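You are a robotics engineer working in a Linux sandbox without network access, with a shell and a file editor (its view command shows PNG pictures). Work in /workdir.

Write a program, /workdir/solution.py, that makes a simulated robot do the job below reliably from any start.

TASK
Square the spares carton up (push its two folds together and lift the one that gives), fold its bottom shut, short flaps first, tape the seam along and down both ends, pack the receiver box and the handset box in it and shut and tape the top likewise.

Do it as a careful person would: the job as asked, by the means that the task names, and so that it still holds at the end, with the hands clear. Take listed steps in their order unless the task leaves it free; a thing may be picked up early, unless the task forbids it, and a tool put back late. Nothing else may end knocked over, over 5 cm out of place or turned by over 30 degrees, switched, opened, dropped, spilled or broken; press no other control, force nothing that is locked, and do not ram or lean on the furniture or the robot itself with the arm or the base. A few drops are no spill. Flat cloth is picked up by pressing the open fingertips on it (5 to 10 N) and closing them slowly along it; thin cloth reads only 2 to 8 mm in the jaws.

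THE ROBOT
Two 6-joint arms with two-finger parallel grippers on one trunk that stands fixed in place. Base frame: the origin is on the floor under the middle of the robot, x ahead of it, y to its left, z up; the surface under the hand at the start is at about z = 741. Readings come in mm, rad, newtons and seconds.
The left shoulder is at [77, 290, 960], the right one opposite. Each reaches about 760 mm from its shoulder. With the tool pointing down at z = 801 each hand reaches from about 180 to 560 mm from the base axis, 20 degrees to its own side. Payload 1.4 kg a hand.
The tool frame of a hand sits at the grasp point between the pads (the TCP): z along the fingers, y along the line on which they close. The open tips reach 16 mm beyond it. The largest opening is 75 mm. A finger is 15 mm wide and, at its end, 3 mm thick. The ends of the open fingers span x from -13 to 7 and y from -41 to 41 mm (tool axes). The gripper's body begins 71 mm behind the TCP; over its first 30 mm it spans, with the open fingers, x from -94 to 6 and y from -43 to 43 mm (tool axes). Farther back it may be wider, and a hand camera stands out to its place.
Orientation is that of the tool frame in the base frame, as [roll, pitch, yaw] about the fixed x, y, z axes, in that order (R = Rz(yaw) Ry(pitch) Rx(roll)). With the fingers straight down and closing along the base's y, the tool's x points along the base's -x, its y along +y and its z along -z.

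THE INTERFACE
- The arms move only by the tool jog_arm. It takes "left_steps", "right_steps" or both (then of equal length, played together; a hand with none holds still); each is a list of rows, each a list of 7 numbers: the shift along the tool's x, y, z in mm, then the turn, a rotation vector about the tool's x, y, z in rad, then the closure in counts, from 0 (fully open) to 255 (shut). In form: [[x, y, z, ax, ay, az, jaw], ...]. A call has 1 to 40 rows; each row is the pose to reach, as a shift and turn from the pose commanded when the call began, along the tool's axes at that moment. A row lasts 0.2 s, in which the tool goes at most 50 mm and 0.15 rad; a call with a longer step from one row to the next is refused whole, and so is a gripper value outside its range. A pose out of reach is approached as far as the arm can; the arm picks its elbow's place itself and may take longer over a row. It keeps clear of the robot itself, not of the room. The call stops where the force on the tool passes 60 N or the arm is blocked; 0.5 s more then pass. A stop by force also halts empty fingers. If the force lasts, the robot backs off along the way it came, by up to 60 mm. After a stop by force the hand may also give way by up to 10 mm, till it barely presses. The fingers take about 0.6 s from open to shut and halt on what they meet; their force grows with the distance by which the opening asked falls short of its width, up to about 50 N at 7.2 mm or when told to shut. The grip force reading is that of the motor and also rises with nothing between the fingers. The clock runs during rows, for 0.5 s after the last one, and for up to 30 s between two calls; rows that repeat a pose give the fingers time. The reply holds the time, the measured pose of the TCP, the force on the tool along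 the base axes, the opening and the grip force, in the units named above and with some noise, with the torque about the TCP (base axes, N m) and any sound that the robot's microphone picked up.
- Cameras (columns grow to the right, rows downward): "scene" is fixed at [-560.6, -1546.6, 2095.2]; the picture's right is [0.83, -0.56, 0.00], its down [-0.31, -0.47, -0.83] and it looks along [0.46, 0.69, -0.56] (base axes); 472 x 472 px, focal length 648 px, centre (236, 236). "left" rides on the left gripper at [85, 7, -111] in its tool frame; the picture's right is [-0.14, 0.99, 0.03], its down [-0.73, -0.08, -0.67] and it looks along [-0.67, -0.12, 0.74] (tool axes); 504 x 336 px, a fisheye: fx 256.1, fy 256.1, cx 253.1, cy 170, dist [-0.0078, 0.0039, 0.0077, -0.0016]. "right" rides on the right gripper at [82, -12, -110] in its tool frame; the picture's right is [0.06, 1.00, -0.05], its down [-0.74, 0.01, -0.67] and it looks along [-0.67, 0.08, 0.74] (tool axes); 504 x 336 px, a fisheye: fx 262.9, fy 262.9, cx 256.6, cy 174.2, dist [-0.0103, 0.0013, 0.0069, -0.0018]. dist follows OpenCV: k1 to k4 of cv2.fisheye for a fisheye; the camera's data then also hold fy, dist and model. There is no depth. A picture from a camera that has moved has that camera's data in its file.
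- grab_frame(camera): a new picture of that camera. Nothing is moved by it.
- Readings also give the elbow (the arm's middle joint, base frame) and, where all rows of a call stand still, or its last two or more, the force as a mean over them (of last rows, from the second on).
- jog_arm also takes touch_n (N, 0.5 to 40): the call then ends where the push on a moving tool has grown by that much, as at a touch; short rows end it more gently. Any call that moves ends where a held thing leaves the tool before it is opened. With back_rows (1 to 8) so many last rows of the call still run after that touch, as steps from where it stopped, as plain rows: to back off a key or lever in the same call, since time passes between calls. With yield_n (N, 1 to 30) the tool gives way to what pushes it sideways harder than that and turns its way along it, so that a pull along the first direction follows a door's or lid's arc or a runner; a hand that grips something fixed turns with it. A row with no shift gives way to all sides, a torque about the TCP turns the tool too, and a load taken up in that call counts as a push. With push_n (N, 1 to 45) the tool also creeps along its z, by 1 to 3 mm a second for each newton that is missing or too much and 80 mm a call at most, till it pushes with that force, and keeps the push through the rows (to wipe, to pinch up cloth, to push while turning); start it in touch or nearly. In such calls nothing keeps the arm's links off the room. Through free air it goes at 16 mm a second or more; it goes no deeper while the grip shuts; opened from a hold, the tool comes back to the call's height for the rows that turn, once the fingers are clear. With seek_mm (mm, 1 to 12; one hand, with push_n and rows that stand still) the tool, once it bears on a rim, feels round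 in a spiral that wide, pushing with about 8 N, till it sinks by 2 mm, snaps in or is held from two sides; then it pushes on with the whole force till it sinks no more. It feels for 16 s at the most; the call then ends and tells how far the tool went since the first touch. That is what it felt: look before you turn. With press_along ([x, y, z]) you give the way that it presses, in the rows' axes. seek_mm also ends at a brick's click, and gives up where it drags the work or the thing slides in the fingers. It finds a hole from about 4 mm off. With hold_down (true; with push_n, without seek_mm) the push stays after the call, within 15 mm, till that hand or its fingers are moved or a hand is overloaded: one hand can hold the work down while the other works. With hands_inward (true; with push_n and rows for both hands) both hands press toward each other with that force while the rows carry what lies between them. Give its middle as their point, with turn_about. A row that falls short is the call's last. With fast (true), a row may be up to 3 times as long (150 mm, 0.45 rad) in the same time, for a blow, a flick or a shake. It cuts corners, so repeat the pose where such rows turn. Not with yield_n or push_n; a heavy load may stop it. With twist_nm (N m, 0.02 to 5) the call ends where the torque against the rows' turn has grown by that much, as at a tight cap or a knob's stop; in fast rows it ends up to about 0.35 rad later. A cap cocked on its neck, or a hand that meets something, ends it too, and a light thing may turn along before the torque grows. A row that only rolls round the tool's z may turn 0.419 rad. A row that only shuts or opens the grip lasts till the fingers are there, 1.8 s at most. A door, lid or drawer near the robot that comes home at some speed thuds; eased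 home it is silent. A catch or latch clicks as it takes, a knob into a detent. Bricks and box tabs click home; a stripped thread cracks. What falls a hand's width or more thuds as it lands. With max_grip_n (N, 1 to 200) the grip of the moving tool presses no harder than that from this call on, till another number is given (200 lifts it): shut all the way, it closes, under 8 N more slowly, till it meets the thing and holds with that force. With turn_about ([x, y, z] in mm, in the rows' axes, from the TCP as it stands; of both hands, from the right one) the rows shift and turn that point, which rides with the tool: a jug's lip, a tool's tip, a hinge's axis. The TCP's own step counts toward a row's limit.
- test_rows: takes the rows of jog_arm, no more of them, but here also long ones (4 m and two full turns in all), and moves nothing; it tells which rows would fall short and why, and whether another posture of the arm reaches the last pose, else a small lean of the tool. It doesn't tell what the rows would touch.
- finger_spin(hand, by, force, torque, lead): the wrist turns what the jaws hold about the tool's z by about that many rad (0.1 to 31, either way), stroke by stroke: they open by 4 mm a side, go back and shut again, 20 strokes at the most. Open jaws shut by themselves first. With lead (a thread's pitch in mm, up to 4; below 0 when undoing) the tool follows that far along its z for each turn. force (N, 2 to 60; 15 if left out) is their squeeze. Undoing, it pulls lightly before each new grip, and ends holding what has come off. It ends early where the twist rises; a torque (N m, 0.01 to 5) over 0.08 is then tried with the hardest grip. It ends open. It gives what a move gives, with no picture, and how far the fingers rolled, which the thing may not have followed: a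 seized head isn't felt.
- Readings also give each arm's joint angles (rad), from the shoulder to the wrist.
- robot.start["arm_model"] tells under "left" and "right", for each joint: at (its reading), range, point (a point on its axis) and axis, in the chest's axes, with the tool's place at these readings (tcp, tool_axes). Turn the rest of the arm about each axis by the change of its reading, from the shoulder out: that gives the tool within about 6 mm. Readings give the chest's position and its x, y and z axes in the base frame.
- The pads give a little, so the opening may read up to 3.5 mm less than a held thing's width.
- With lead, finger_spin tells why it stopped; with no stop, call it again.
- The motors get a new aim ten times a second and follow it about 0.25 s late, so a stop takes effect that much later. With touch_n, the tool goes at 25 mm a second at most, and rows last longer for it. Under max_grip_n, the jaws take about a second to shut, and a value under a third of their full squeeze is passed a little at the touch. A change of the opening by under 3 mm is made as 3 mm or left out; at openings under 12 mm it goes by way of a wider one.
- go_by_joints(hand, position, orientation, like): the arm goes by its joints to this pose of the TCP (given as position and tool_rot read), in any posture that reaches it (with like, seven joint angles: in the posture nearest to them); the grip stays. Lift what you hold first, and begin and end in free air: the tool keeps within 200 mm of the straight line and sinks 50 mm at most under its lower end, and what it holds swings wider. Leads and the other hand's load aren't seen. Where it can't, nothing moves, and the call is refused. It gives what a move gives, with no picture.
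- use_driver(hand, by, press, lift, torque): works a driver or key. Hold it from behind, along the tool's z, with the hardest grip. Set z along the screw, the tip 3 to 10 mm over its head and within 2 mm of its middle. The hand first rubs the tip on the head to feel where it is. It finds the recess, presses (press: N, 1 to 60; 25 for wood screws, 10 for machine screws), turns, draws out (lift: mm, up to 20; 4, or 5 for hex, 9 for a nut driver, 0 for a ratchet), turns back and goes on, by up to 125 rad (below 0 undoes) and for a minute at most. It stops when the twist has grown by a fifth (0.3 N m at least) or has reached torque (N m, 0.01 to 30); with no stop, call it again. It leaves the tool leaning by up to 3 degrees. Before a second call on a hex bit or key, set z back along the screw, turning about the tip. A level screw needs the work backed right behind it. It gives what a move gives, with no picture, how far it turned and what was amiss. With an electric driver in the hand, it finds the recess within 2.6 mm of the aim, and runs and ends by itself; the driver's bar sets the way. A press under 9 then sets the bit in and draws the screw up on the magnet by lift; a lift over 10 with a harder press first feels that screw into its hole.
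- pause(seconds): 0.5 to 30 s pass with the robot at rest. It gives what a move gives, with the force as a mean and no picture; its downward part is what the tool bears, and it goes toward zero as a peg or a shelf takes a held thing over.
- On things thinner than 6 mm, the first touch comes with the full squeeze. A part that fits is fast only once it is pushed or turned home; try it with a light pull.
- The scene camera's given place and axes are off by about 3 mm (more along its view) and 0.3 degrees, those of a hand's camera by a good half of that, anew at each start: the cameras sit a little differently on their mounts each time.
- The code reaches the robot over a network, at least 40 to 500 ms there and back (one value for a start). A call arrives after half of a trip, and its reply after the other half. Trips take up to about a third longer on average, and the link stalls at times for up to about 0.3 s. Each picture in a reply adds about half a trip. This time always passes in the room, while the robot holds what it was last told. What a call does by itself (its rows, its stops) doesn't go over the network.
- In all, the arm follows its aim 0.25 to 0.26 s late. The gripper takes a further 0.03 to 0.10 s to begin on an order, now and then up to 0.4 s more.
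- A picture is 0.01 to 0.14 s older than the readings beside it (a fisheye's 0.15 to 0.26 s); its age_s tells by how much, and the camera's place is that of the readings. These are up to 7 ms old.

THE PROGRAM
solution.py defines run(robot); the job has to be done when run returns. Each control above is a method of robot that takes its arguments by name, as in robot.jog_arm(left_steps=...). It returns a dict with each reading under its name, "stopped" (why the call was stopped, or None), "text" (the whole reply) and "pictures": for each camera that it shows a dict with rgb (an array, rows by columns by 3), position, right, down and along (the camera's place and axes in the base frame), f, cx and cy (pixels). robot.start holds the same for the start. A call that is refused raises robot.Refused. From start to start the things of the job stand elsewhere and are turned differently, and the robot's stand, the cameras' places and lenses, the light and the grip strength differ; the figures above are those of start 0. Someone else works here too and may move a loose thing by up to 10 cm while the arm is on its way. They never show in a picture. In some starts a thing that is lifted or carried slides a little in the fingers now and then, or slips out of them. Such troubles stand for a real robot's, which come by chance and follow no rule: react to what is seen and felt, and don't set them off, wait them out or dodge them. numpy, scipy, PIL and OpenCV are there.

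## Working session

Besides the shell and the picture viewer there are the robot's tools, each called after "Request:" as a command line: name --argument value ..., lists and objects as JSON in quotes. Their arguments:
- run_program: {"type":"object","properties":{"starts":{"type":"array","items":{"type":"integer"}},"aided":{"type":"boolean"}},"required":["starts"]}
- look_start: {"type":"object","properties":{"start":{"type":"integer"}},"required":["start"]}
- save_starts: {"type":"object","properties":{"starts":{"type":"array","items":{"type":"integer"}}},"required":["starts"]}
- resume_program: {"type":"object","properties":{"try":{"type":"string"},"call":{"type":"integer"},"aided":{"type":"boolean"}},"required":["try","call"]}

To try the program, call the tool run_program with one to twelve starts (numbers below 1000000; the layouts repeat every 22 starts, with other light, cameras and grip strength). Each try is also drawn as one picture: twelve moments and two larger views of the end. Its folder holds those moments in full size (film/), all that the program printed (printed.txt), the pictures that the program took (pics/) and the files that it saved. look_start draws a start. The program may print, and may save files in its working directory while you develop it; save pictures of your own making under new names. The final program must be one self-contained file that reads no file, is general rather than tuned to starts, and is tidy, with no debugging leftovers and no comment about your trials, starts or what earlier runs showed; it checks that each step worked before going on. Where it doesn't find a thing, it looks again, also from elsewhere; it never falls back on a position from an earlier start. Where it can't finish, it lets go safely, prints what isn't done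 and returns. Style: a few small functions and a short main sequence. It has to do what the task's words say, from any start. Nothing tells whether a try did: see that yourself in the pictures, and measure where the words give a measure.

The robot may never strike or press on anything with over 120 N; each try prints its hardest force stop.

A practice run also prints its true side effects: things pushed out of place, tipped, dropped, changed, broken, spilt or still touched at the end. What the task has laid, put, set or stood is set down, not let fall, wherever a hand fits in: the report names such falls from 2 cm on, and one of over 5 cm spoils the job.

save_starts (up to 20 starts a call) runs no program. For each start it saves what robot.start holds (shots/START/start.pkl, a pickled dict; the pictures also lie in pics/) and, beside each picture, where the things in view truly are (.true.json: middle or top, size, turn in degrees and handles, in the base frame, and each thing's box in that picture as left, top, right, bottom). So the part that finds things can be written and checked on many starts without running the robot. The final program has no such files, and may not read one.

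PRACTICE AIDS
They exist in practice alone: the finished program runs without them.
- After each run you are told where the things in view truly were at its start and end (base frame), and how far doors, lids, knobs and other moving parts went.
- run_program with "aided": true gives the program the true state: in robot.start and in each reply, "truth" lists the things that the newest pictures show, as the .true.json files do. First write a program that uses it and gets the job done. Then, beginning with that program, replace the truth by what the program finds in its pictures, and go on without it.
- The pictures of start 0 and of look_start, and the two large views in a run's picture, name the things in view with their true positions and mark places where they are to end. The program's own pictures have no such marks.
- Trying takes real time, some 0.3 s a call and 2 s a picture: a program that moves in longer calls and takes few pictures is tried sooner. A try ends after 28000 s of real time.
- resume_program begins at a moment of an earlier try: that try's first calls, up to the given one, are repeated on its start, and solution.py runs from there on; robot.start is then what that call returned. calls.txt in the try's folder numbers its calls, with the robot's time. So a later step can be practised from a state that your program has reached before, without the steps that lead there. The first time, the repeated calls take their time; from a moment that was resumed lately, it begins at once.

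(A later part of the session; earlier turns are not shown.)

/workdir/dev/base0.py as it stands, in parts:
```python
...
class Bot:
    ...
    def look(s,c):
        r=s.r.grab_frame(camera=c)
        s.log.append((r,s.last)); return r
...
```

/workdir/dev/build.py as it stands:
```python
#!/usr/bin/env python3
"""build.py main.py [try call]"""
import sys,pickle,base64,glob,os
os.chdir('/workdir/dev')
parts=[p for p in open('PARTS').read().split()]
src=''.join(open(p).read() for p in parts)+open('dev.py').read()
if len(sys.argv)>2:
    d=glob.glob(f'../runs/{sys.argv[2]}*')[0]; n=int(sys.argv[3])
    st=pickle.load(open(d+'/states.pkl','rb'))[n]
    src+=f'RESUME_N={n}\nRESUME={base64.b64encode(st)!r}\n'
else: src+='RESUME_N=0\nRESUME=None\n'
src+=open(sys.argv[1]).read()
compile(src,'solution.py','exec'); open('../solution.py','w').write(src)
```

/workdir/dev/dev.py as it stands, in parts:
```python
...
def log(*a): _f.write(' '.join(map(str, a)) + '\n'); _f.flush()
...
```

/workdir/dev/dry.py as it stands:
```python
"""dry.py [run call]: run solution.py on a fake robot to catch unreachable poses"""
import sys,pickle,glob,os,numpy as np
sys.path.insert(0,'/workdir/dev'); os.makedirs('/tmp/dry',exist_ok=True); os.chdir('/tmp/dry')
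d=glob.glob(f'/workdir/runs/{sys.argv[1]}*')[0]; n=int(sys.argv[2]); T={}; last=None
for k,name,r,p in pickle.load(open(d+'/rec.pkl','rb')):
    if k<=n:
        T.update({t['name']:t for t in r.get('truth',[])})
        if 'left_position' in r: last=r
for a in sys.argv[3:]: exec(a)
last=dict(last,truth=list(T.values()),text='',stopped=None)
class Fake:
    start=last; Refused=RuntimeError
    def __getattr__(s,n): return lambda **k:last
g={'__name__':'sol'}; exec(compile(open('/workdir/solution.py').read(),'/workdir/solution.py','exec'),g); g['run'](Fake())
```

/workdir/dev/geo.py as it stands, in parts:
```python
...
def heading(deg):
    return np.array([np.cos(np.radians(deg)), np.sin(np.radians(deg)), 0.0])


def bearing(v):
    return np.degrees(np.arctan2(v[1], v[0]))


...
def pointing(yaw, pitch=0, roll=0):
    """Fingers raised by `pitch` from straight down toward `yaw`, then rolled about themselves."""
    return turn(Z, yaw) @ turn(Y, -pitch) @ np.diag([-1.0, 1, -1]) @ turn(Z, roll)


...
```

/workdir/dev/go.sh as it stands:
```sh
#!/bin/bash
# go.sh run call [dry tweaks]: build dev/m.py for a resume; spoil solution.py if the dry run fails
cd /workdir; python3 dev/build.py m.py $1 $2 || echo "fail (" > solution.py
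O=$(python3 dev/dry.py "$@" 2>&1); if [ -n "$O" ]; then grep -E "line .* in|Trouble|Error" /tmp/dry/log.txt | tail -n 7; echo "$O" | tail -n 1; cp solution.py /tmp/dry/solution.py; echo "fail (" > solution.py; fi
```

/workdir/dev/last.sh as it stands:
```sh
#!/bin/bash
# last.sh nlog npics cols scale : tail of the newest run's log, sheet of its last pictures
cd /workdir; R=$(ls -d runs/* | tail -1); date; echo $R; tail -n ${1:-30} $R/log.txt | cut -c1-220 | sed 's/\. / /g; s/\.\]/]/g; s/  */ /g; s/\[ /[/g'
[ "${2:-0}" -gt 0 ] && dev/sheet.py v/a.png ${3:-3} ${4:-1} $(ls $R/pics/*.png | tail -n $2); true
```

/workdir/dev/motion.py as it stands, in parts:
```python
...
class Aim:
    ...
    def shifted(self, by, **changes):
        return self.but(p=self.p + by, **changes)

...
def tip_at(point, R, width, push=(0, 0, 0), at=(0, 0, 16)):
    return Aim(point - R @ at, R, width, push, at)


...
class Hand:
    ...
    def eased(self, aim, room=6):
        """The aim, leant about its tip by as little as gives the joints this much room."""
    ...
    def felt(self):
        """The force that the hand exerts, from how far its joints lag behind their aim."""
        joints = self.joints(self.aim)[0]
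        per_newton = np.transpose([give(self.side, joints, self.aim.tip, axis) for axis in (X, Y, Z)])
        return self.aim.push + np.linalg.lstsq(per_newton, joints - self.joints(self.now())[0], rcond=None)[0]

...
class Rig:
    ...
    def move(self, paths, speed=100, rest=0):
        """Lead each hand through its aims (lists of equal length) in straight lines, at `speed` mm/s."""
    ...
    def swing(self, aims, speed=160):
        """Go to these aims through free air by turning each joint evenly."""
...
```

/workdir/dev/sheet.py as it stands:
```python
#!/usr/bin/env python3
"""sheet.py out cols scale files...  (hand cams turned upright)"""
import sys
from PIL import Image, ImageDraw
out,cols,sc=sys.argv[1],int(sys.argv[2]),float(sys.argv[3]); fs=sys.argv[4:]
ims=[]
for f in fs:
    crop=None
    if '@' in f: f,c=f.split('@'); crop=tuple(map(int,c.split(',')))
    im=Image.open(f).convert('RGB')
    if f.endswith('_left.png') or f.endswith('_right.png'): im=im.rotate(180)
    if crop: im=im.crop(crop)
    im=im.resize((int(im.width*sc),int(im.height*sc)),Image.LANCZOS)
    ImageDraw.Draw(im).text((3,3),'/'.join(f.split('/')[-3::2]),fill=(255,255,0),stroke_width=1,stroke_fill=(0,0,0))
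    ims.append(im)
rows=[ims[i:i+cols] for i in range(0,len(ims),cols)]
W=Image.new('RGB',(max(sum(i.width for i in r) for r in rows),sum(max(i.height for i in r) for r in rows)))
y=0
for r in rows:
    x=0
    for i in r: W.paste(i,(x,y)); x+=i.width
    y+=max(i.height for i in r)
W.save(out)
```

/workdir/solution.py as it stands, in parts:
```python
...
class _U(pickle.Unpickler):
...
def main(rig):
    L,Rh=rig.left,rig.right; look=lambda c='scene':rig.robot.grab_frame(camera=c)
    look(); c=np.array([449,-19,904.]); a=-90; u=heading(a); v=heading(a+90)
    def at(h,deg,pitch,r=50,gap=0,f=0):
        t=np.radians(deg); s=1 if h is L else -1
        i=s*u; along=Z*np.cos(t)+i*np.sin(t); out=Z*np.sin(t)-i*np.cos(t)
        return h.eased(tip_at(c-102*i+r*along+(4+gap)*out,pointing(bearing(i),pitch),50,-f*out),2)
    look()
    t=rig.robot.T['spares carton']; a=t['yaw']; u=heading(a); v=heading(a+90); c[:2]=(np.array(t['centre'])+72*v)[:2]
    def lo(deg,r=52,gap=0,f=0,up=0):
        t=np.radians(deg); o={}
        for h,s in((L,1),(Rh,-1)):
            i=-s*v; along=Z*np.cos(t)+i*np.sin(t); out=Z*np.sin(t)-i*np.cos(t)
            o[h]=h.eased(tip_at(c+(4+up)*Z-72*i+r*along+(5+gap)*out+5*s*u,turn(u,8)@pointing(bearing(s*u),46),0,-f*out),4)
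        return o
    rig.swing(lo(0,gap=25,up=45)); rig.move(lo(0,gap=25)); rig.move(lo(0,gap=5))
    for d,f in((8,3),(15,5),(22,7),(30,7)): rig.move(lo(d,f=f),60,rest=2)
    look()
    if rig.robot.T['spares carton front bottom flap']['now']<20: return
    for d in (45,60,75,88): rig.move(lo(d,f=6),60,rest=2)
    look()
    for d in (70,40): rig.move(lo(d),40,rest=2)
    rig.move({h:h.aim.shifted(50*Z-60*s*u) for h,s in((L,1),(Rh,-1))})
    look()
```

Request:
resume_program --try "039_start18" --call 103 --aided true

```text
start 18: the program ran to its end; ended at 199 s after 10 calls; force stops 0; side effects: sp handset on the floor; sp carton front bottom is still touched; sp carton back bottom is still touched; sp handset was dropped, not set down; picture: runs/040_start18/film.png
truly, at the start (base frame, mm): spares carton middle [400.0, -87.0, 737.0], turned -86.0 degrees; receiver box middle [541.0, 118.0, 754.0], turned 78.0 degrees; spares carton inside top [355.0, -90.0, 808.0], turned -86.0 degrees; handset box middle [370.0, 162.0, 751.0], turned 178.0 degrees; spares carton back wall middle [408.0, -227.0, 745.0], turned to 178.0 degrees (shut 90.0, open 0.0); spares carton back bottom flap middle [322.0, -232.0, 745.0], turned to 0.0 degrees (shut 90.0, open 0.0); spares carton front bottom flap middle [314.0, -93.0, 737.0], turned to 0.0 degrees (shut 90.0, open 0.0); spares carton left wall middle [398.0, -57.0, 743.0], turned to 2.0 degrees (shut 90.0, open 0.0); spares carton left bottom flap middle [316.0, -62.0, 743.0], turned to 0.0 degrees (shut 90.0, open 0.0); spares carton back top flap middle [494.0, -222.0, 745.0], turned to 0.0 degrees (shut 90.0, open 0.0); spares carton front top flap middle [486.0, -82.0, 737.0], turned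 to 0.0 degrees (shut 90.0, open 0.0); spares carton left top flap middle [480.0, -52.0, 743.0], turned to 0.0 degrees (shut 90.0, open 0.0); carton leaflet middle [798.0, -151.0, 868.0], turned -107.0 degrees
truly, at the end (base frame, mm): spares carton middle [384.0, -25.0, 856.0], turned -78.0 degrees; receiver box middle [420.0, 471.0, 754.0], turned 1.0 degrees; spares carton inside top [454.0, -10.0, 901.0], turned -78.0 degrees; spares carton front bottom flap middle [388.0, -24.0, 942.0], turned to 6.6 degrees (shut 90.0, open 0.0); spares carton back bottom flap middle [517.0, 0.0, 942.0], turned to 13.8 degrees (shut 90.0, open 0.0); spares carton left bottom flap middle [441.0, 55.0, 914.0], turned to 73.1 degrees (shut 90.0, open 0.0); spares carton back wall middle [525.0, 2.0, 856.0], turned to 91.2 degrees (shut 90.0, open 0.0); spares carton right bottom flap middle [469.0, -76.0, 900.0], turned to 95.7 degrees (shut 90.0, open 0.0); spares carton left wall middle [434.0, 88.0, 856.0], turned to 88.8 degrees (shut 90.0, open 0.0); spares carton right wall middle [475.0, -111.0, 856.0], turned to 88.8 degrees (shut 90.0, open 0.0); spares carton front top flap middle [384.0, -25.0, 770.0], turned to -0.1 degrees (shut 90.0, open 0.0); spares carton back top flap middle [525.0, 2.0, 770.0], turned to 0.7 degrees (shut 90.0, open 0.0); spares carton left top flap middle [435.0, 87.0, 774.0], turned to 1.3 degrees (shut 90.0, open 0.0); spares carton right top flap middle [475.0, -111.0, 774.0], turned to -0.0 degrees (shut 90.0, open 0.0); carton leaflet middle [798.0, -151.0, 868.0], turned -107.0 degrees
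truly, parts that move: spares carton back wall turns from 90 (shut) to 0 (open) degrees: 178 at the start, 90.8 to 178 on the way, 91.2 at the end; spares carton back bottom flap turns from 90 (shut) to 0 (open) degrees: 0 at the start, 0 to 13.8 on the way, 13.8 at the end; spares carton front bottom flap turns from 90 (shut) to 0 (open) degrees: 0 at the start, 0 to 7.5 on the way, 6.6 at the end; spares carton left wall turns from 90 (shut) to 0 (open) degrees: 2 at the start, 2 to 89.2 on the way, 88.8 at the end; spares carton left bottom flap turns from 90 (shut) to 0 (open) degrees: 0 at the start, 0 to 123.7 on the way, 73.1 at the end; spares carton back top flap turns from 90 (shut) to 0 (open) degrees: 0 at the start, 0 to 0.7 on the way, 0.7 at the end; spares carton front top flap turns from 90 (shut) to 0 (open) degrees: 0 at the start, -0.1 to 0.5 on the way, -0.1 at the end; spares carton left top flap turns from 90 (shut) to 0 (open) degrees: 0 at the start, 0 to 1.3 on the way, 1.3 at the end
```

```bash
cd /workdir; dev/last.sh 44 0
```

```text
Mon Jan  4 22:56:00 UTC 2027
runs/040_start18
#104 grab scene
 lB=72 lW=87 rB=96 rW=87 spa[379, -14, 856]y-89t90
#105 grab scene
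#106 jog_ 190.7 L [553 -16 1005] e [0.4 0.6 1.1] [-0 -0 -0] w0 f [0.2 -0.1 -0.3] R [349 -10 1005] e [0.1 0.9 -0.8] [-0 -0 -0] w0 f [-0.3 -0.4 0.5]
#107 jog_ 192.0 L [553 -16 960] e [0 0.6 -3.2] [0 0 -0] w0 f [-0.3 0.5 0.5] R [349 -10 960] e [-0.4 0.6 -1.5] [-0 0 -0] w0 f [-0.4 -0.6 0.8]
#108 jog_ 193.2 L [533 -16 960] e [1.7 1 -2.7] [0 -0 -0] w0 f [-0.4 0.4 0.5] R [369 -9 960] e [-2.7 -0.6 -1.5] [-0 1 0] w0 f [0.3 -0.1 0.1]
 lB=72 lW=87 rB=96 rW=87 spa[376, -16, 856]y-88t90
#109 jog_ 194.9 L [521 -17 960] e [2.2 7.2 -3.2] [1 0 1] w0 f [-3.1 -0.9 -0.4] R [381 -9 960] e [0.8 -5 -2 ] [-1 0 -1] w0 f [3.1 1.5 -0.7]
 bB=11 fB=7 lB=72 lW=89 rB=96 rW=89 spa[380, -21, 856]y-84t90
#110 jog_ 196.3 L [514 -17 960] e [4.6 9 -3.2] [1 -0 1] w0 f [-5.2 -1.1 -1.3] R [388 -9 960] e [-3 -8.3 -2.1] [-1 1 -1] w0 f [5.8 3 -2.7]
 bB=12 fB=8 lB=73 lW=89 rB=96 rW=89 spa[380, -24, 856]y-82t90
#111 jog_ 197.8 L [508 -17 958] e [8 12 -2.8] [1 -1 1] w0 f [-7.5 -1.3 -2.8] R [394 -9 958] e [-7.1 -9.8 -1.4] [-2 2 -1] w0 f [8.2 3.8 -4.9]
 bB=13 fB=7 lB=73 lW=89 rB=96 rW=89 spa[382, -25, 856]y-80t90
#112 jog_ 199.1 L [501 -17 956] e [15.7 14.9 -0.6] [1 -3 2] w0 f [-8 -1.8 -3.7] R [401 -9 956] e [-12.3 -9.6 -0.2] [-2 3 -1] w0 f [8.7 4.6 -6.6]
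 bB=14 fB=7 lB=73 lW=89 rB=96 rW=89 spa[384, -25, 856]y-78t90
#113 grab scene
```

```bash
cd /workdir; cp dev/m.py dev/m_long.py; cat > dev/m.py <<'E'
def main(rig):
    L,Rh=rig.left,rig.right; look=lambda c='scene':rig.robot.grab_frame(camera=c)
    look(); c=np.array([451,-16,904.]); a=-90; u=heading(a); v=heading(a+90)
    def at(h,deg,pitch,r=50,gap=0,f=0):
        t=np.radians(deg); s=1 if h is L else -1
        i=s*u; along=Z*np.cos(t)+i*np.sin(t); out=Z*np.sin(t)-i*np.cos(t)
        return h.eased(tip_at(c-102*i+r*along+(4+gap)*out,pointing(bearing(i),pitch),50,-f*out),2)
    rig.move({Rh:at(Rh,108,60,r=35,f=4)},60)
    rig.move({L:at(L,50,30)})
    for n in (2,50,150,400):
        rig.move({L:[at(L,90,10,f=2),at(L,110,3,f=3),at(L,130,0,f=3)]},60,rest=n)
        log('RES',n,rig.robot.T['spares carton left bottom flap']['now'],L.felt())
        rig.move({L:[at(L,110,3),at(L,90,10),at(L,60,20)]},60,rest=2)
        log('RES',n,rig.robot.T['spares carton left bottom flap']['now'])
    rig.move({h:h.aim.shifted(70*Z-40*s*u,push=0*Z) for h,s in((L,1),(Rh,-1))})
    for i in range(3):
        rig.robot.pause(seconds=20); log('RES',rig.robot.T['spares carton left bottom flap']['now'],rig.robot.T['spares carton right bottom flap']['now'])
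E
sed -i 's/rig.move({h:h.aim.shifted(70\*Z-40\*s\*u,push=0\*Z) /rig.move({h:h.eased(h.aim.shifted(70*Z-40*s*u,push=0*Z)) /' dev/m.py
dev/go.sh 039 103
```

```text
(no output)
```

Request:
resume_program --try "039_start18" --call 103 --aided true

```text
start 18: the program ran to its end; ended at 410 s after 29 calls; force stops 0; side effects: sp handset on the floor; sp handset was dropped, not set down; handset box was let fall 73 cm into its place; picture: runs/041_start18/film.png
truly, at the start (base frame, mm): spares carton middle [400.0, -87.0, 737.0], turned -86.0 degrees; receiver box middle [541.0, 118.0, 754.0], turned 78.0 degrees; spares carton inside top [355.0, -90.0, 808.0], turned -86.0 degrees; handset box middle [370.0, 162.0, 751.0], turned 178.0 degrees; spares carton back wall middle [408.0, -227.0, 745.0], turned to 178.0 degrees (shut 90.0, open 0.0); spares carton back bottom flap middle [322.0, -232.0, 745.0], turned to 0.0 degrees (shut 90.0, open 0.0); spares carton front bottom flap middle [314.0, -93.0, 737.0], turned to 0.0 degrees (shut 90.0, open 0.0); spares carton left wall middle [398.0, -57.0, 743.0], turned to 2.0 degrees (shut 90.0, open 0.0); spares carton left bottom flap middle [316.0, -62.0, 743.0], turned to 0.0 degrees (shut 90.0, open 0.0); spares carton back top flap middle [494.0, -222.0, 745.0], turned to 0.0 degrees (shut 90.0, open 0.0); spares carton front top flap middle [486.0, -82.0, 737.0], turned to 0.0 degrees (shut 90.0, open 0.0); spares carton left top flap middle [480.0, -52.0, 743.0], turned to 0.0 degrees (shut 90.0, open 0.0); carton leaflet middle [798.0, -151.0, 868.0], turned -107.0 degrees
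truly, at the end (base frame, mm): spares carton middle [374.0, -83.0, 856.0], turned -96.0 degrees; receiver box middle [420.0, 471.0, 754.0], turned 1.0 degrees; spares carton inside top [445.0, -91.0, 901.0], turned -96.0 degrees; spares carton back bottom flap middle [515.0, -105.0, 943.0], turned to 1.3 degrees (shut 90.0, open 0.0); spares carton right bottom flap middle [439.0, -161.0, 897.0], turned to 99.3 degrees (shut 90.0, open 0.0); spares carton front bottom flap middle [374.0, -83.0, 943.0], turned to 0.4 degrees (shut 90.0, open 0.0); spares carton left bottom flap middle [450.0, -27.0, 914.0], turned to 72.2 degrees (shut 90.0, open 0.0); spares carton right wall middle [434.0, -195.0, 856.0], turned to 87.2 degrees (shut 90.0, open 0.0); spares carton back wall middle [516.0, -105.0, 856.0], turned to 92.8 degrees (shut 90.0, open 0.0); spares carton left wall middle [456.0, 7.0, 856.0], turned to 87.2 degrees (shut 90.0, open 0.0); spares carton right top flap middle [434.0, -195.0, 774.0], turned to -0.0 degrees (shut 90.0, open 0.0); spares carton back top flap middle [515.0, -105.0, 770.0], turned to 0.6 degrees (shut 90.0, open 0.0); spares carton front top flap middle [374.0, -83.0, 770.0], turned to 0.4 degrees (shut 90.0, open 0.0); spares carton left top flap middle [456.0, 6.0, 774.0], turned to 1.3 degrees (shut 90.0, open 0.0); carton leaflet middle [798.0, -151.0, 868.0], turned -107.0 degrees; blue tape gun middle [559.0, -539.0, 764.0], turned 61.0 degrees
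truly, parts that move: spares carton back wall turns from 90 (shut) to 0 (open) degrees: 178 at the start, 92.8 to 178 on the way, 92.8 at the end; spares carton back bottom flap turns from 90 (shut) to 0 (open) degrees: 0 at the start, 0 to 1.3 on the way, 1.3 at the end; spares carton front bottom flap turns from 90 (shut) to 0 (open) degrees: 0 at the start, 0 to 0.4 on the way, 0.4 at the end; spares carton left wall turns from 90 (shut) to 0 (open) degrees: 2 at the start, 2 to 87.2 on the way, 87.2 at the end; spares carton left bottom flap turns from 90 (shut) to 0 (open) degrees: 0 at the start, 0 to 72.3 on the way, 72.2 at the end; spares carton back top flap turns from 90 (shut) to 0 (open) degrees: 0 at the start, 0 to 0.6 on the way, 0.6 at the end; spares carton front top flap turns from 90 (shut) to 0 (open) degrees: 0 at the start, 0 to 0.5 on the way, 0.4 at the end; spares carton left top flap turns from 90 (shut) to 0 (open) degrees: 0 at the start, 0 to 1.3 on the way, 1.3 at the end
```

```bash
cd /workdir; dev/last.sh 144 0 | grep -E "RES|Mon"; dev/last.sh 8 0
```

```text
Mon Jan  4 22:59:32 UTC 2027
RES 2 72.3 [0.2 0.5 -3.1]
RES 2 72.3
RES 50 72.3 [-0.2 0 -1.4]
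RES 50 72.3
RES 150 72.3 [-0.1 -0 -1.1]
RES 150 72.3
RES 400 72.2 [-0.3 0.1 -0.4]
RES 400 72.2
RES 72.2 99.3
RES 72.2 99.3
RES 72.2 99.3
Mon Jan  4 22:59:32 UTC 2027
runs/041_start18
#129 jog_ 347.6 L [451 85 1002] e [0.9 0.4 1.4] [-0 0 -0] w49 f [0.4 -0.2 -0.5] R [451 -123 967] e [-1.1 0.2 -1.7] [-0 0 0] w49 f [0.3 -0.1 0.5]
 lB=72 lW=87 rB=99 rW=87 spa[374, -83, 856]y-96t90
#130 paus 368.3
RES 72.2 99.3
#131 paus 388.9
RES 72.2 99.3
#132 paus 409.6
RES 72.2 99.3
```

```bash
cd /workdir; python3 - <<'E'
s=open('dev/m.py').read()
s=s[:s.index("    rig.move({Rh:at(Rh,108")]+'''    rig.move({L:at(L,50,30),Rh:at(Rh,70,60,r=40)})
    for n in (2,50,200):
        rig.move({L:[at(L,90,10,f=2),at(L,110,3,f=3),at(L,128,0,f=3)],Rh:[at(Rh,d,60,r=40,f=f) for d,f in((85,0),(98,1),(112,3))]},60,rest=n)
        log('RES',n,rig.robot.T['spares carton left bottom flap']['now'],L.felt())
        rig.move({L:[at(L,110,3),at(L,90,10),at(L,60,20)],Rh:[at(Rh,d,60,r=40) for d in(98,85,70)]},60,rest=2)
        log('RES',n,rig.robot.T['spares carton left bottom flap']['now'])
    rig.move({h:h.eased(h.aim.shifted(70*Z-40*s*u,push=0*Z)) for h,s in((L,1),(Rh,-1))})
'''
open('dev/m.py','w').write(s)
E
dev/go.sh 039 103
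```

```text
(no output)
```

Request:
resume_program --try "039_start18" --call 103 --aided true

```text
start 18: the program ran to its end; ended at 264 s after 15 calls; force stops 0; side effects: sp handset on the floor; sp handset was dropped, not set down; picture: runs/042_start18/film.png
truly, at the start (base frame, mm): spares carton middle [400.0, -87.0, 737.0], turned -86.0 degrees; receiver box middle [541.0, 118.0, 754.0], turned 78.0 degrees; spares carton inside top [355.0, -90.0, 808.0], turned -86.0 degrees; handset box middle [370.0, 162.0, 751.0], turned 178.0 degrees; spares carton back wall middle [408.0, -227.0, 745.0], turned to 178.0 degrees (shut 90.0, open 0.0); spares carton back bottom flap middle [322.0, -232.0, 745.0], turned to 0.0 degrees (shut 90.0, open 0.0); spares carton front bottom flap middle [314.0, -93.0, 737.0], turned to 0.0 degrees (shut 90.0, open 0.0); spares carton left wall middle [398.0, -57.0, 743.0], turned to 2.0 degrees (shut 90.0, open 0.0); spares carton left bottom flap middle [316.0, -62.0, 743.0], turned to 0.0 degrees (shut 90.0, open 0.0); spares carton back top flap middle [494.0, -222.0, 745.0], turned to 0.0 degrees (shut 90.0, open 0.0); spares carton front top flap middle [486.0, -82.0, 737.0], turned to 0.0 degrees (shut 90.0, open 0.0); spares carton left top flap middle [480.0, -52.0, 743.0], turned to 0.0 degrees (shut 90.0, open 0.0); carton leaflet middle [798.0, -151.0, 868.0], turned -107.0 degrees
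truly, at the end (base frame, mm): spares carton middle [381.0, -23.0, 856.0], turned -91.0 degrees; receiver box middle [420.0, 471.0, 754.0], turned 1.0 degrees; spares carton inside top [452.0, -24.0, 901.0], turned -91.0 degrees; spares carton right bottom flap middle [453.0, -93.0, 899.0], turned to 95.8 degrees (shut 90.0, open 0.0); spares carton left bottom flap middle [452.0, 40.0, 907.0], turned to 83.7 degrees (shut 90.0, open 0.0); spares carton back bottom flap middle [523.0, -31.0, 943.0], turned to 1.3 degrees (shut 90.0, open 0.0); spares carton right wall middle [451.0, -129.0, 856.0], turned to 87.2 degrees (shut 90.0, open 0.0); spares carton front bottom flap middle [381.0, -23.0, 943.0], turned to 0.4 degrees (shut 90.0, open 0.0); spares carton left wall middle [454.0, 75.0, 856.0], turned to 87.2 degrees (shut 90.0, open 0.0); spares carton back wall middle [524.0, -31.0, 856.0], turned to 92.8 degrees (shut 90.0, open 0.0); spares carton right top flap middle [451.0, -129.0, 774.0], turned to -0.0 degrees (shut 90.0, open 0.0); spares carton left top flap middle [454.0, 74.0, 774.0], turned to 1.3 degrees (shut 90.0, open 0.0); spares carton back top flap middle [523.0, -31.0, 770.0], turned to 1.0 degrees (shut 90.0, open 0.0); spares carton front top flap middle [381.0, -23.0, 770.0], turned to 0.0 degrees (shut 90.0, open 0.0); carton leaflet middle [798.0, -151.0, 868.0], turned -107.0 degrees
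truly, parts that move: spares carton back wall turns from 90 (shut) to 0 (open) degrees: 178 at the start, 92.6 to 178 on the way, 92.8 at the end; spares carton back bottom flap turns from 90 (shut) to 0 (open) degrees: 0 at the start, 0 to 1.3 on the way, 1.3 at the end; spares carton front bottom flap turns from 90 (shut) to 0 (open) degrees: 0 at the start, 0 to 0.4 on the way, 0.4 at the end; spares carton left wall turns from 90 (shut) to 0 (open) degrees: 2 at the start, 2 to 87.4 on the way, 87.2 at the end; spares carton left bottom flap turns from 90 (shut) to 0 (open) degrees: 0 at the start, 0 to 134.3 on the way, 83.7 at the end; spares carton back top flap turns from 90 (shut) to 0 (open) degrees: 0 at the start, 0 to 1 on the way, 1 at the end; spares carton front top flap turns from 90 (shut) to 0 (open) degrees: 0 at the start, 0 to 0.4 on the way, 0 at the end; spares carton left top flap turns from 90 (shut) to 0 (open) degrees: 0 at the start, 0 to 1.3 on the way, 1.3 at the end
```

```bash
cd /workdir; dev/last.sh 30 0
```

```text
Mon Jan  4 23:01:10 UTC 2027
runs/042_start18
#104 grab scene
 lB=72 lW=87 rB=96 rW=87 spa[379, -14, 856]y-89t90
#105 jog_ 190.1 L [451 50 939] e [0.5 0.6 0.6] [-0 0 -0] w49 f [0.1 -0.1 -0.3] R [451 -82 921] e [-0.6 0.3 -0.4] [-0 -0 0] w49 f [0 -0.1 0.2]
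#106 jog_ 193.8 L [451 44 876] e [-0.3 8.5 2.9] [2 -0 0] w49 f [-0.7 0.7 -3 ] R [451 -79 893] e [0.5 -1.9 0.1] [-1 -0 -0] w49 f [0.1 -0 -2.9]
 lB=134 lW=87 rB=121 rW=87 spa[380, -15, 856]y-90t90
RES 2 133.7 [-0.7 0.7 -3 ]
#107 jog_ 196.9 L [451 45 932] e [0.9 1 -3 ] [0 0 0] w49 f [-0.1 0.1 0.9] R [451 -82 921] e [-0.6 -1.2 -2.5] [-1 0 -0] w49 f [-0.1 0.1 0.5]
 lB=76 lW=87 rB=96 rW=87 spa[379, -19, 856]y-90t90
RES 2 75.6
#108 jog_ 205.6 L [451 44 876] e [0.3 6.5 4.8] [1 -0 0] w49 f [-0.1 0.8 -3.8] R [451 -79 893] e [-0.4 -2.8 -2.3] [-1 0 -0] w49 f [-0.1 -0.3 -2.4]
 lB=134 lW=87 rB=121 rW=87 spa[380, -18, 856]y-90t90
#109 jog_ 210.1 L [451 44 876] e [0.3 6.5 4.8] [1 -0 0] w49 f [-0.1 0.8 -3.8] R [451 -79 893] e [-0.4 -2.8 -2.3] [-1 0 -0] w49 f [-0.1 -0.3 -2.4]
RES 50 134.3 [-0.1 0.8 -3.8]
#110 jog_ 213.2 L [451 45 932] e [-0.1 1.1 -2.4] [0 0 0] w49 f [-0.4 0.2 0.8] R [451 -82 921] e [-0.5 -0.8 -3.6] [-1 1 -0] w49 f [0 -0.2 0.8]
 lB=85 lW=87 rB=96 rW=87 spa[380, -21, 856]y-90t90
RES 50 85.1
#111 jog_ 221.9 L [451 44 876] e [-0 6 6.4] [1 -1 0] w49 f [-0.1 0.8 -4.3] R [451 -79 893] e [-0.7 -1.8 -3.8] [-1 0 -0] w49 f [-0.2 -1 -1.8]
 lB=134 lW=87 rB=121 rW=87 spa[381, -20, 856]y-90t90
#112 jog_ 230.7 L [451 44 876] e [-0 6 6.4] [1 -1 0] w49 f [-0.1 0.8 -4.3] R [451 -79 893] e [-0.7 -1.8 -3.8] [-1 0 -0] w49 f [-0.2 -1 -1.8]
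#113 jog_ 239.4 L [451 44 876] e [-0 6 6.4] [1 -1 0] w49 f [-0.1 0.8 -4.3] R [451 -79 893] e [-0.7 -1.8 -3.8] [-1 0 -0] w49 f [-0.2 -1 -1.8]
#114 jog_ 248.1 L [451 44 876] e [-0 5.9 6.4] [1 -1 0] w49 f [-0.2 0.9 -4.3] R [451 -79 893] e [-0.7 -1.8 -3.8] [-1 0 -0] w49 f [-0.2 -1 -1.8]
#115 jog_ 256.9 L [451 44 876] e [-0 5.9 6.4] [1 -1 0] w49 f [-0.2 0.9 -4.3] R [451 -79 893] e [-0.7 -1.8 -3.8] [-1 0 -0] w49 f [-0.2 -1 -1.8]
#116 jog_ 259.3 L [451 44 876] e [-0 5.9 6.4] [1 -1 0] w49 f [-0.2 0.9 -4.3] R [451 -79 893] e [-0.7 -1.8 -3.8] [-1 0 -0] w49 f [-0.2 -1 -1.8]
RES 200 134.3 [-0.2 0.9 -4.3]
#117 jog_ 262.4 L [451 45 932] e [0.1 0.8 -2.2] [0 0 0] w49 f [-0.1 0.2 0.7] R [451 -82 921] e [-0.7 -0.4 -3.1] [-1 0 -0] w49 f [0 -0.1 0.8]
 lB=84 lW=87 rB=96 rW=87 spa[381, -23, 856]y-91t90
RES 200 83.7
#118 jog_ 264.1 L [451 85 1002] e [-0.9 1.3 -0.8] [0 0 0] w49 f [0.1 -0.1 0.1] R [451 -122 991] e [-0 0.7 -0.5] [-0 0 -0] w49 f [0 -0.1 0.3]
```

```bash
cd /workdir
cp dev/m_long.py dev/m.py; sed -i 's/+5\*s\*u,turn(u,8)@pointing(bearing(s\*u),46)/+np.interp(deg,[10,40],[14,0])*s*u,turn(u,8 if s>0 else 0)@pointing(bearing(s*u),52)/; s/def lo(deg,r=52/def lo(deg,r=56/' dev/m.py; dev/go.sh 042 118 "T['spares carton front bottom flap']['now']=30"
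```

```text
(no output)
```

Request:
resume_program --try "042_start18" --call 118 --aided true

```text
start 18: the program ran to its end; ended at 275 s after 10 calls; force stops 0; side effects: sp handset on the floor; sp carton back bottom is still touched; sp carton front bottom is still touched; sp handset was dropped, not set down; picture: runs/043_start18/film.png
truly, at the start (base frame, mm): spares carton middle [400.0, -87.0, 737.0], turned -86.0 degrees; receiver box middle [541.0, 118.0, 754.0], turned 78.0 degrees; spares carton inside top [355.0, -90.0, 808.0], turned -86.0 degrees; handset box middle [370.0, 162.0, 751.0], turned 178.0 degrees; spares carton back wall middle [408.0, -227.0, 745.0], turned to 178.0 degrees (shut 90.0, open 0.0); spares carton back bottom flap middle [322.0, -232.0, 745.0], turned to 0.0 degrees (shut 90.0, open 0.0); spares carton front bottom flap middle [314.0, -93.0, 737.0], turned to 0.0 degrees (shut 90.0, open 0.0); spares carton left wall middle [398.0, -57.0, 743.0], turned to 2.0 degrees (shut 90.0, open 0.0); spares carton left bottom flap middle [316.0, -62.0, 743.0], turned to 0.0 degrees (shut 90.0, open 0.0); spares carton back top flap middle [494.0, -222.0, 745.0], turned to 0.0 degrees (shut 90.0, open 0.0); spares carton front top flap middle [486.0, -82.0, 737.0], turned to 0.0 degrees (shut 90.0, open 0.0); spares carton left top flap middle [480.0, -52.0, 743.0], turned to 0.0 degrees (shut 90.0, open 0.0); carton leaflet middle [798.0, -151.0, 868.0], turned -107.0 degrees
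truly, at the end (base frame, mm): spares carton middle [383.0, -32.0, 856.0], turned -84.0 degrees; receiver box middle [420.0, 471.0, 754.0], turned 1.0 degrees; spares carton inside top [455.0, -24.0, 901.0], turned -84.0 degrees; spares carton back bottom flap middle [511.0, -19.0, 939.0], turned to 25.0 degrees (shut 90.0, open 0.0); spares carton front bottom flap middle [395.0, -31.0, 941.0], turned to 18.9 degrees (shut 90.0, open 0.0); spares carton left bottom flap middle [447.0, 42.0, 908.0], turned to 82.3 degrees (shut 90.0, open 0.0); spares carton right bottom flap middle [462.0, -90.0, 900.0], turned to 95.7 degrees (shut 90.0, open 0.0); spares carton back wall middle [526.0, -17.0, 856.0], turned to 90.4 degrees (shut 90.0, open 0.0); spares carton left wall middle [443.0, 77.0, 856.0], turned to 89.6 degrees (shut 90.0, open 0.0); spares carton right wall middle [466.0, -126.0, 856.0], turned to 89.6 degrees (shut 90.0, open 0.0); spares carton back top flap middle [526.0, -17.0, 770.0], turned to 0.6 degrees (shut 90.0, open 0.0); spares carton front top flap middle [383.0, -32.0, 770.0], turned to 0.2 degrees (shut 90.0, open 0.0); spares carton left top flap middle [444.0, 76.0, 774.0], turned to 1.3 degrees (shut 90.0, open 0.0); spares carton right top flap middle [466.0, -126.0, 774.0], turned to -0.0 degrees (shut 90.0, open 0.0); carton leaflet middle [798.0, -151.0, 868.0], turned -107.0 degrees
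truly, parts that move: spares carton back wall turns from 90 (shut) to 0 (open) degrees: 178 at the start, 90.4 to 178 on the way, 90.4 at the end; spares carton back bottom flap turns from 90 (shut) to 0 (open) degrees: 0 at the start, 0 to 25 on the way, 25 at the end; spares carton front bottom flap turns from 90 (shut) to 0 (open) degrees: 0 at the start, 0 to 18.9 on the way, 18.9 at the end; spares carton left wall turns from 90 (shut) to 0 (open) degrees: 2 at the start, 2 to 89.6 on the way, 89.6 at the end; spares carton left bottom flap turns from 90 (shut) to 0 (open) degrees: 0 at the start, 0 to 134.3 on the way, 82.3 at the end; spares carton back top flap turns from 90 (shut) to 0 (open) degrees: 0 at the start, 0 to 1 on the way, 0.6 at the end; spares carton front top flap turns from 90 (shut) to 0 (open) degrees: 0 at the start, 0 to 0.4 on the way, 0.2 at the end; spares carton left top flap turns from 90 (shut) to 0 (open) degrees: 0 at the start, 0 to 1.3 on the way, 1.3 at the end
```

```bash
cd /workdir; dev/last.sh 36 3 3 0.8
```

```text
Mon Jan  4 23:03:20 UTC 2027
runs/043_start18
#119 grab scene
 lB=84 lW=87 rB=96 rW=87 spa[381, -23, 856]y-91t90
#120 grab scene
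#121 jog_ 266.5 L [555 -40 1009] e [-0.5 0.2 0.8] [-0 -0 0] w0 f [-0.1 0 -0.2] R [351 -8 1009] e [-0.1 -0.1 -1.7] [-0 0 0] w0 f [-0.1 -0.3 0.5]
#122 jog_ 267.9 L [555 -40 964] e [-0.9 0.7 2.5] [-0 -0 0] w0 f [-0.5 0.1 -0.5] R [351 -8 964] e [-0.1 0.1 -1.1] [-0 0 -0] w0 f [-0.2 -0.2 0.4]
#123 jog_ 268.7 L [535 -40 964] e [3.4 1.2 -3.1] [0 0 0] w0 f [-0 0.1 0.5] R [371 -9 964] e [-3.4 -0.4 -1.7] [-0 1 0] w0 f [0.5 0.1 0.2]
 lB=83 lW=87 rB=96 rW=87 spa[380, -23, 856]y-90t90
#124 jog_ 270.4 L [522 -39 964] e [1.9 3.5 -2 ] [0 0 0] w0 f [-2.9 -0.1 -0.5] R [384 -9 964] e [-0.1 -2.7 -0.9] [-0 0 -0] w0 f [3 0.7 -0.7]
 bB=11 fB=11 lB=84 lW=88 rB=96 rW=88 spa[381, -27, 856]y-87t90
#125 jog_ 271.9 L [515 -37 963] e [-1.7 3.3 -4.6] [0 1 1] w0 f [-4.9 0 -1 ] R [391 -12 963] e [1.5 -4.2 -1.4] [-1 0 -1] w0 f [4.8 1.2 -1.6]
 bB=19 fB=14 lB=84 lW=88 rB=96 rW=88 spa[383, -32, 856]y-84t90
#126 jog_ 273.4 L [508 -34 962] e [-0.7 1.5 -5.1] [0 1 0] w0 f [-6.8 0.6 -1.9] R [397 -15 962] e [-1.7 -1.7 -1.4] [-0 0 -0] w0 f [6.6 0.4 -2.6]
 bB=23 fB=17 lB=83 lW=89 rB=96 rW=89 spa[383, -32, 856]y-84t90
#127 jog_ 274.9 L [501 -30 959] e [4.7 -0.4 -3.8] [-0 -1 0] w0 f [-7.7 1.7 -2.3] R [405 -19 959] e [-7.3 1.5 0.7] [0 1 0] w0 f [7 0.2 -3.9]
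 bB=25 fB=19 lB=82 lW=90 rB=96 rW=90 spa[383, -32, 856]y-84t90
#128 grab scene
```

View /workdir/v/a.png

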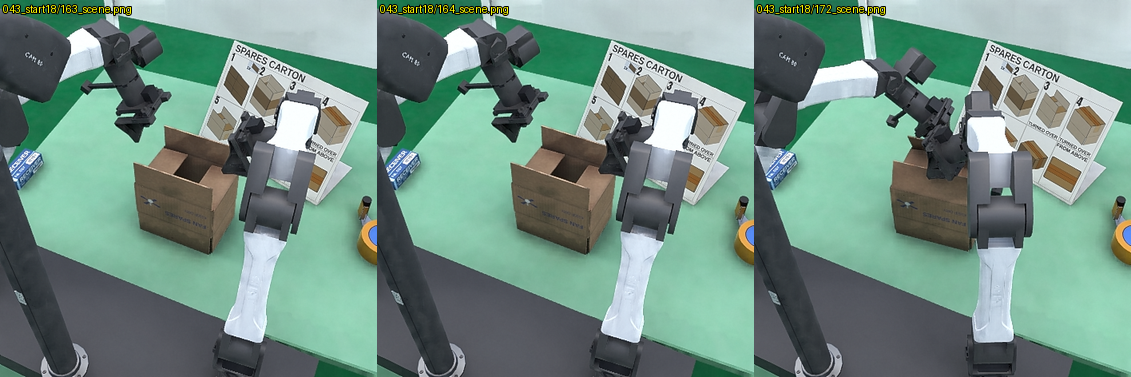

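```bash
cd /workdir; python3 - <<'E'
s=open('dev/m.py').read()
s=s[:s.index("    rig.swing(lo(0,gap=25")].replace("t=rig.robot.T['spares carton']; a=t['yaw']; u=heading(a); v=heading(a+90); c[:2]=(np.array(t['centre'])+72*v)[:2]","c[:2]=453,-24")+'''    for d,f in((30,9),(32,11),(36,13)):
        rig.move(lo(d,f=f),60,rest=2)
        if rig.robot.T['spares carton front bottom flap']['now']>30: break
    else: return
    for d in (45,60,75,88): rig.move(lo(d,f=7),60,rest=2)
    rig.move(lo(88,f=7),60,rest=38)
    look()
    for d in (70,40): rig.move(lo(d),40,rest=2)
    rig.move({h:h.eased(h.aim.shifted(50*Z-60*s*u)) for h,s in((L,1),(Rh,-1))})
    look()
'''
open('dev/m.py','w').write(s)
E
dev/go.sh 043 127 "T['spares carton front bottom flap']['now']=35"
```

```text
(no output)
```

Request:
resume_program --try "043_start18" --call 127 --aided true

```text
start 18: the program ran to its end; ended at 280 s after 5 calls; force stops 0; side effects: sp handset on the floor; sp carton front bottom is still touched; sp handset was dropped, not set down; picture: runs/044_start18/film.png
truly, at the start (base frame, mm): spares carton middle [400.0, -87.0, 737.0], turned -86.0 degrees; receiver box middle [541.0, 118.0, 754.0], turned 78.0 degrees; spares carton inside top [355.0, -90.0, 808.0], turned -86.0 degrees; handset box middle [370.0, 162.0, 751.0], turned 178.0 degrees; spares carton back wall middle [408.0, -227.0, 745.0], turned to 178.0 degrees (shut 90.0, open 0.0); spares carton back bottom flap middle [322.0, -232.0, 745.0], turned to 0.0 degrees (shut 90.0, open 0.0); spares carton front bottom flap middle [314.0, -93.0, 737.0], turned to 0.0 degrees (shut 90.0, open 0.0); spares carton left wall middle [398.0, -57.0, 743.0], turned to 2.0 degrees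 (shut 90.0, open 0.0); spares carton left bottom flap middle [316.0, -62.0, 743.0], turned to 0.0 degrees (shut 90.0, open 0.0); spares carton back top flap middle [494.0, -222.0, 745.0], turned to 0.0 degrees (shut 90.0, open 0.0); spares carton front top flap middle [486.0, -82.0, 737.0], turned to 0.0 degrees (shut 90.0, open 0.0); spares carton left top flap middle [480.0, -52.0, 743.0], turned to 0.0 degrees (shut 90.0, open 0.0); carton leaflet middle [798.0, -151.0, 868.0], turned -107.0 degrees
truly, at the end (base frame, mm): spares carton middle [424.0, -39.0, 856.0], turned -75.0 degrees; receiver box middle [420.0, 471.0, 754.0], turned 1.0 degrees; spares carton front bottom flap middle [434.0, -36.0, 940.0], turned to 22.3 degrees (shut 90.0, open 0.0); spares carton left bottom flap middle [474.0, 42.0, 909.0], turned to 83.6 degrees (shut 90.0, open 0.0); spares carton back bottom flap middle [542.0, -9.0, 941.0], turned to 31.8 degrees (shut 90.0, open 0.0); spares carton right bottom flap middle [509.0, -86.0, 902.0], turned to 95.7 degrees (shut 90.0, open 0.0); spares carton left wall middle [467.0, 77.0, 859.0], turned to 89.3 degrees (shut 90.0, open 0.0); spares carton back wall middle [563.0, -4.0, 861.0], turned to 90.7 degrees (shut 90.0, open 0.0); spares carton right wall middle [519.0, -120.0, 859.0], turned to 89.3 degrees (shut 90.0, open 0.0); spares carton front top flap middle [428.0, -38.0, 770.0], turned to 2.3 degrees (shut 90.0, open 0.0); spares carton left top flap middle [470.0, 77.0, 776.0], turned to 1.3 degrees (shut 90.0, open 0.0); spares carton right top flap middle [522.0, -119.0, 776.0], turned to -0.0 degrees (shut 90.0, open 0.0); carton leaflet middle [798.0, -151.0, 868.0], turned -107.0 degrees
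truly, parts that move: spares carton back wall turns from 90 (shut) to 0 (open) degrees: 178 at the start, 89.5 to 178 on the way, 90.7 at the end; spares carton back bottom flap turns from 90 (shut) to 0 (open) degrees: 0 at the start, 0 to 36.1 on the way, 31.8 at the end; spares carton front bottom flap turns from 90 (shut) to 0 (open) degrees: 0 at the start, 0 to 29 on the way, 22.3 at the end; spares carton left wall turns from 90 (shut) to 0 (open) degrees: 2 at the start, 2 to 90.5 on the way, 89.3 at the end; spares carton left bottom flap turns from 90 (shut) to 0 (open) degrees: 0 at the start, 0 to 85.9 on the way, 83.6 at the end; spares carton back top flap turns from 90 (shut) to 0 (open) degrees: 0 at the start, 0 to 1.4 on the way, 1.4 at the end; spares carton front top flap turns from 90 (shut) to 0 (open) degrees: 0 at the start, -0.1 to 2.3 on the way, 2.3 at the end; spares carton left top flap turns from 90 (shut) to 0 (open) degrees: 0 at the start, 0 to 1.3 on the way, 1.3 at the end
```

```bash
cd /workdir; dev/last.sh 36 0
```

```text
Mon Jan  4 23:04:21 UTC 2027
runs/044_start18
#128 grab scene
 bB=25 fB=19 lB=82 lW=90 rB=96 rW=90 spa[383, -32, 856]y-84t90
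#129 grab scene
#130 jog_ 276.9 L [501 -29 959] e [-3.9 -1.6 -8.1] [0 1 -0] w0 f [-8.2 1.4 -2.9] R [405 -19 959] e [0 1.2 -2.5] [0 0 0] w0 f [7.8 -1 -3.7]
 bB=36 fB=29 lB=86 lW=90 rB=96 rW=90 spa[383, -34, 856]y-84t90
#131 jog_ 278.3 L [500 -28 958] e [-44.3 4.2 -28.9] [3 13 1] w0 f [-4.2 -0.5 -3 ] R [406 -20 958] e [20.3 -8.5 -12.7] [-3 -5 -0] w0 f [5.3 -0.8 -1.3]
 bB=32 fB=16 lB=83 lW=89 rB=96 rW=89 spa[431, -38, 856]y-76t90
#132 jog_ 279.8 L [496 -26 956] e [-46.5 4.8 -33.7] [4 15 2] w0 f [-5.2 -0 -4 ] R [410 -22 956] e [18.8 -8.1 -16.9] [-4 -6 1] w0 f [5.9 -1.7 -1.4]
 bB=32 fB=22 fT=2 lB=84 lW=89 rB=96 rW=89 spa[424, -39, 856]y-75t88
```

```bash
cd /workdir; python3 - <<'E'
s=open('dev/m.py').read()
a=s.index("    for d,f in((30,9)"); b=s.index("    rig.move(lo(88,f=7),60,rest=38)")
s=s[:a]+"    for d in (45,60,75,88): rig.move(lo(d,r=50,f=7),60,rest=2)\n"+s[b:]
s=s.replace("lo(88,f=7)","lo(88,r=50,f=9)").replace("0,-f*out),4)","0,-f*(out+0.2*np.cos(t)*along)),4)").replace("    look()\n    c[:2]","    c[:2]")
open('dev/m.py','w').write(s)
E
dev/go.sh 044 130
```

```text
(no output)
```

Request:
resume_program --try "044_start18" --call 130 --aided true

```text
start 18: the program ran to its end; ended at 299 s after 11 calls; force stops 0; side effects: sp handset on the floor; sp handset was dropped, not set down; picture: runs/045_start18/film.png
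truly, at the start (base frame, mm): spares carton middle [400.0, -87.0, 737.0], turned -86.0 degrees; receiver box middle [541.0, 118.0, 754.0], turned 78.0 degrees; spares carton inside top [355.0, -90.0, 808.0], turned -86.0 degrees; handset box middle [370.0, 162.0, 751.0], turned 178.0 degrees; spares carton back wall middle [408.0, -227.0, 745.0], turned to 178.0 degrees (shut 90.0, open 0.0); spares carton back bottom flap middle [322.0, -232.0, 745.0], turned to 0.0 degrees (shut 90.0, open 0.0); spares carton front bottom flap middle [314.0, -93.0, 737.0], turned to 0.0 degrees (shut 90.0, open 0.0); spares carton left wall middle [398.0, -57.0, 743.0], turned to 2.0 degrees (shut 90.0, open 0.0); spares carton left bottom flap middle [316.0, -62.0, 743.0], turned to 0.0 degrees (shut 90.0, open 0.0); spares carton back top flap middle [494.0, -222.0, 745.0], turned to 0.0 degrees (shut 90.0, open 0.0); spares carton front top flap middle [486.0, -82.0, 737.0], turned to 0.0 degrees (shut 90.0, open 0.0); spares carton left top flap middle [480.0, -52.0, 743.0], turned to 0.0 degrees (shut 90.0, open 0.0); carton leaflet middle [798.0, -151.0, 868.0], turned -107.0 degrees
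truly, at the end (base frame, mm): spares carton middle [372.0, -37.0, 856.0], turned -79.0 degrees; receiver box middle [420.0, 471.0, 754.0], turned 1.0 degrees; spares carton inside top [442.0, -24.0, 901.0], turned -79.0 degrees; spares carton back bottom flap middle [491.0, -14.0, 935.0], turned to 38.7 degrees (shut 90.0, open 0.0); spares carton front bottom flap middle [399.0, -32.0, 929.0], turned to 52.5 degrees (shut 90.0, open 0.0); spares carton right bottom flap middle [454.0, -89.0, 900.0], turned to 95.7 degrees (shut 90.0, open 0.0); spares carton left bottom flap middle [430.0, 42.0, 905.0], turned to 86.6 degrees (shut 90.0, open 0.0); spares carton right wall middle [461.0, -123.0, 856.0], turned to 90.4 degrees (shut 90.0, open 0.0); spares carton back wall middle [512.0, -9.0, 856.0], turned to 89.6 degrees (shut 90.0, open 0.0); spares carton left wall middle [423.0, 77.0, 856.0], turned to 90.4 degrees (shut 90.0, open 0.0); spares carton right top flap middle [461.0, -123.0, 774.0], turned to -0.0 degrees (shut 90.0, open 0.0); spares carton front top flap middle [372.0, -37.0, 770.0], turned to 1.2 degrees (shut 90.0, open 0.0); carton leaflet middle [798.0, -151.0, 868.0], turned -107.0 degrees
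truly, parts that move: spares carton back wall turns from 90 (shut) to 0 (open) degrees: 178 at the start, 87.9 to 178 on the way, 89.6 at the end; spares carton back bottom flap turns from 90 (shut) to 0 (open) degrees: 0 at the start, 0 to 68.1 on the way, 38.7 at the end; spares carton front bottom flap turns from 90 (shut) to 0 (open) degrees: 0 at the start, 0 to 90.4 on the way, 52.5 at the end; spares carton left wall turns from 90 (shut) to 0 (open) degrees: 2 at the start, 2 to 92.1 on the way, 90.4 at the end; spares carton left bottom flap turns from 90 (shut) to 0 (open) degrees: 0 at the start, 0 to 90.6 on the way, 86.6 at the end; spares carton back top flap turns from 90 (shut) to 0 (open) degrees: 0 at the start, 0 to 0 on the way, 0 at the end; spares carton front top flap turns from 90 (shut) to 0 (open) degrees: 0 at the start, 0 to 1.9 on the way, 1.2 at the end; spares carton left top flap turns from 90 (shut) to 0 (open) degrees: 0 at the start, 0 to 1.3 on the way, 1.3 at the end
```

```bash
cd /workdir; dev/last.sh 36 2 2 1
```

```text
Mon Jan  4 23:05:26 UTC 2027
runs/045_start18
#131 grab scene
 bB=36 fB=29 lB=86 lW=90 rB=96 rW=90 spa[383, -34, 856]y-84t90
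#132 jog_ 278.8 L [493 -24 947] e [2.4 -3.9 0.9] [-0 -1 -0] w0 f [-5.7 1.7 -4.9] R [413 -24 947] e [-5.2 5.4 5.7] [1 1 1] w0 f [5.2 -0.5 -6.8]
 bB=41 fB=34 lB=88 lW=92 rB=96 rW=92 spa[384, -34, 856]y-84t90
#133 jog_ 280.2 L [484 -24 937] e [6.1 -4.3 5.1] [-1 -2 -0] w0 f [-4.1 1.3 -6.2] R [422 -24 937] e [-4.6 6.1 3.2] [2 1 1] w0 f [3.7 -1.5 -6.8]
 bB=50 fB=54 lB=88 lW=92 rB=96 rW=92 spa[384, -34, 856]y-84t90
#134 jog_ 281.7 L [478 -24 926] e [16.9 -1.6 8.7] [-1 -4 1] w0 f [-4.5 1.2 -6.6] R [428 -24 926] e [-8.3 6.5 5.6] [1 0 2] w0 f [2.9 -0.4 -7.9]
 bB=54 fB=67 lB=88 lW=92 rB=96 rW=92 spa[384, -34, 856]y-84t90
#135 jog_ 283.2 L [475 -24 915] e [21.7 0.1 12.9] [-1 -5 2] w0 f [-3.6 0.3 -7.3] R [431 -24 915] e [-13.9 6.6 5.7] [2 2 2] w0 f [2.6 -0.7 -8.7]
 bB=61 fB=81 lB=89 lW=92 rB=96 rW=92 spa[383, -34, 856]y-84t90
#136 jog_ 291.9 L [475 -24 915] e [19.5 1.8 8.7] [-0 -5 2] w0 f [-3.8 0.3 -8.7] R [431 -24 915] e [-14 4.3 -0.7] [2 2 2] w0 f [2.3 -1.6 -9.3]
 bB=68 fB=90 lB=91 lW=92 rB=96 rW=92 spa[383, -34, 856]y-84t90
#137 grab scene
#138 jog_ 295.2 L [474 -24 932] e [12.6 1.5 8.1] [-0 -3 1] w0 f [-1.6 -0.5 -0.8] R [432 -24 932] e [-5.8 -0.7 -0.9] [0 1 0] w0 f [1 0.2 -0.5]
 bB=42 fB=78 lB=89 lW=91 rB=96 rW=91 spa[365, -37, 856]y-80t90
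#139 jog_ 297.1 L [493 -24 954] e [-0.5 0.4 0.1] [-0 0 0] w0 f [0.1 -0.1 -0.1] R [413 -24 954] e [-2.1 -0.4 -2.4] [-0 1 0] w0 f [0.4 -0 0.4]
 bB=39 fB=52 lB=87 lW=90 rB=96 rW=90 spa[372, -37, 856]y-79t90
#140 jog_ 298.5 L [493 36 1004] e [0.4 1.7 -2.2] [0 0 0] w0 f [0.2 -0.1 0.2] R [413 -84 1004] e [-0.7 0.1 -2.5] [0 0 0] w0 f [0 -0.6 0.6]
#141 grab scene
```

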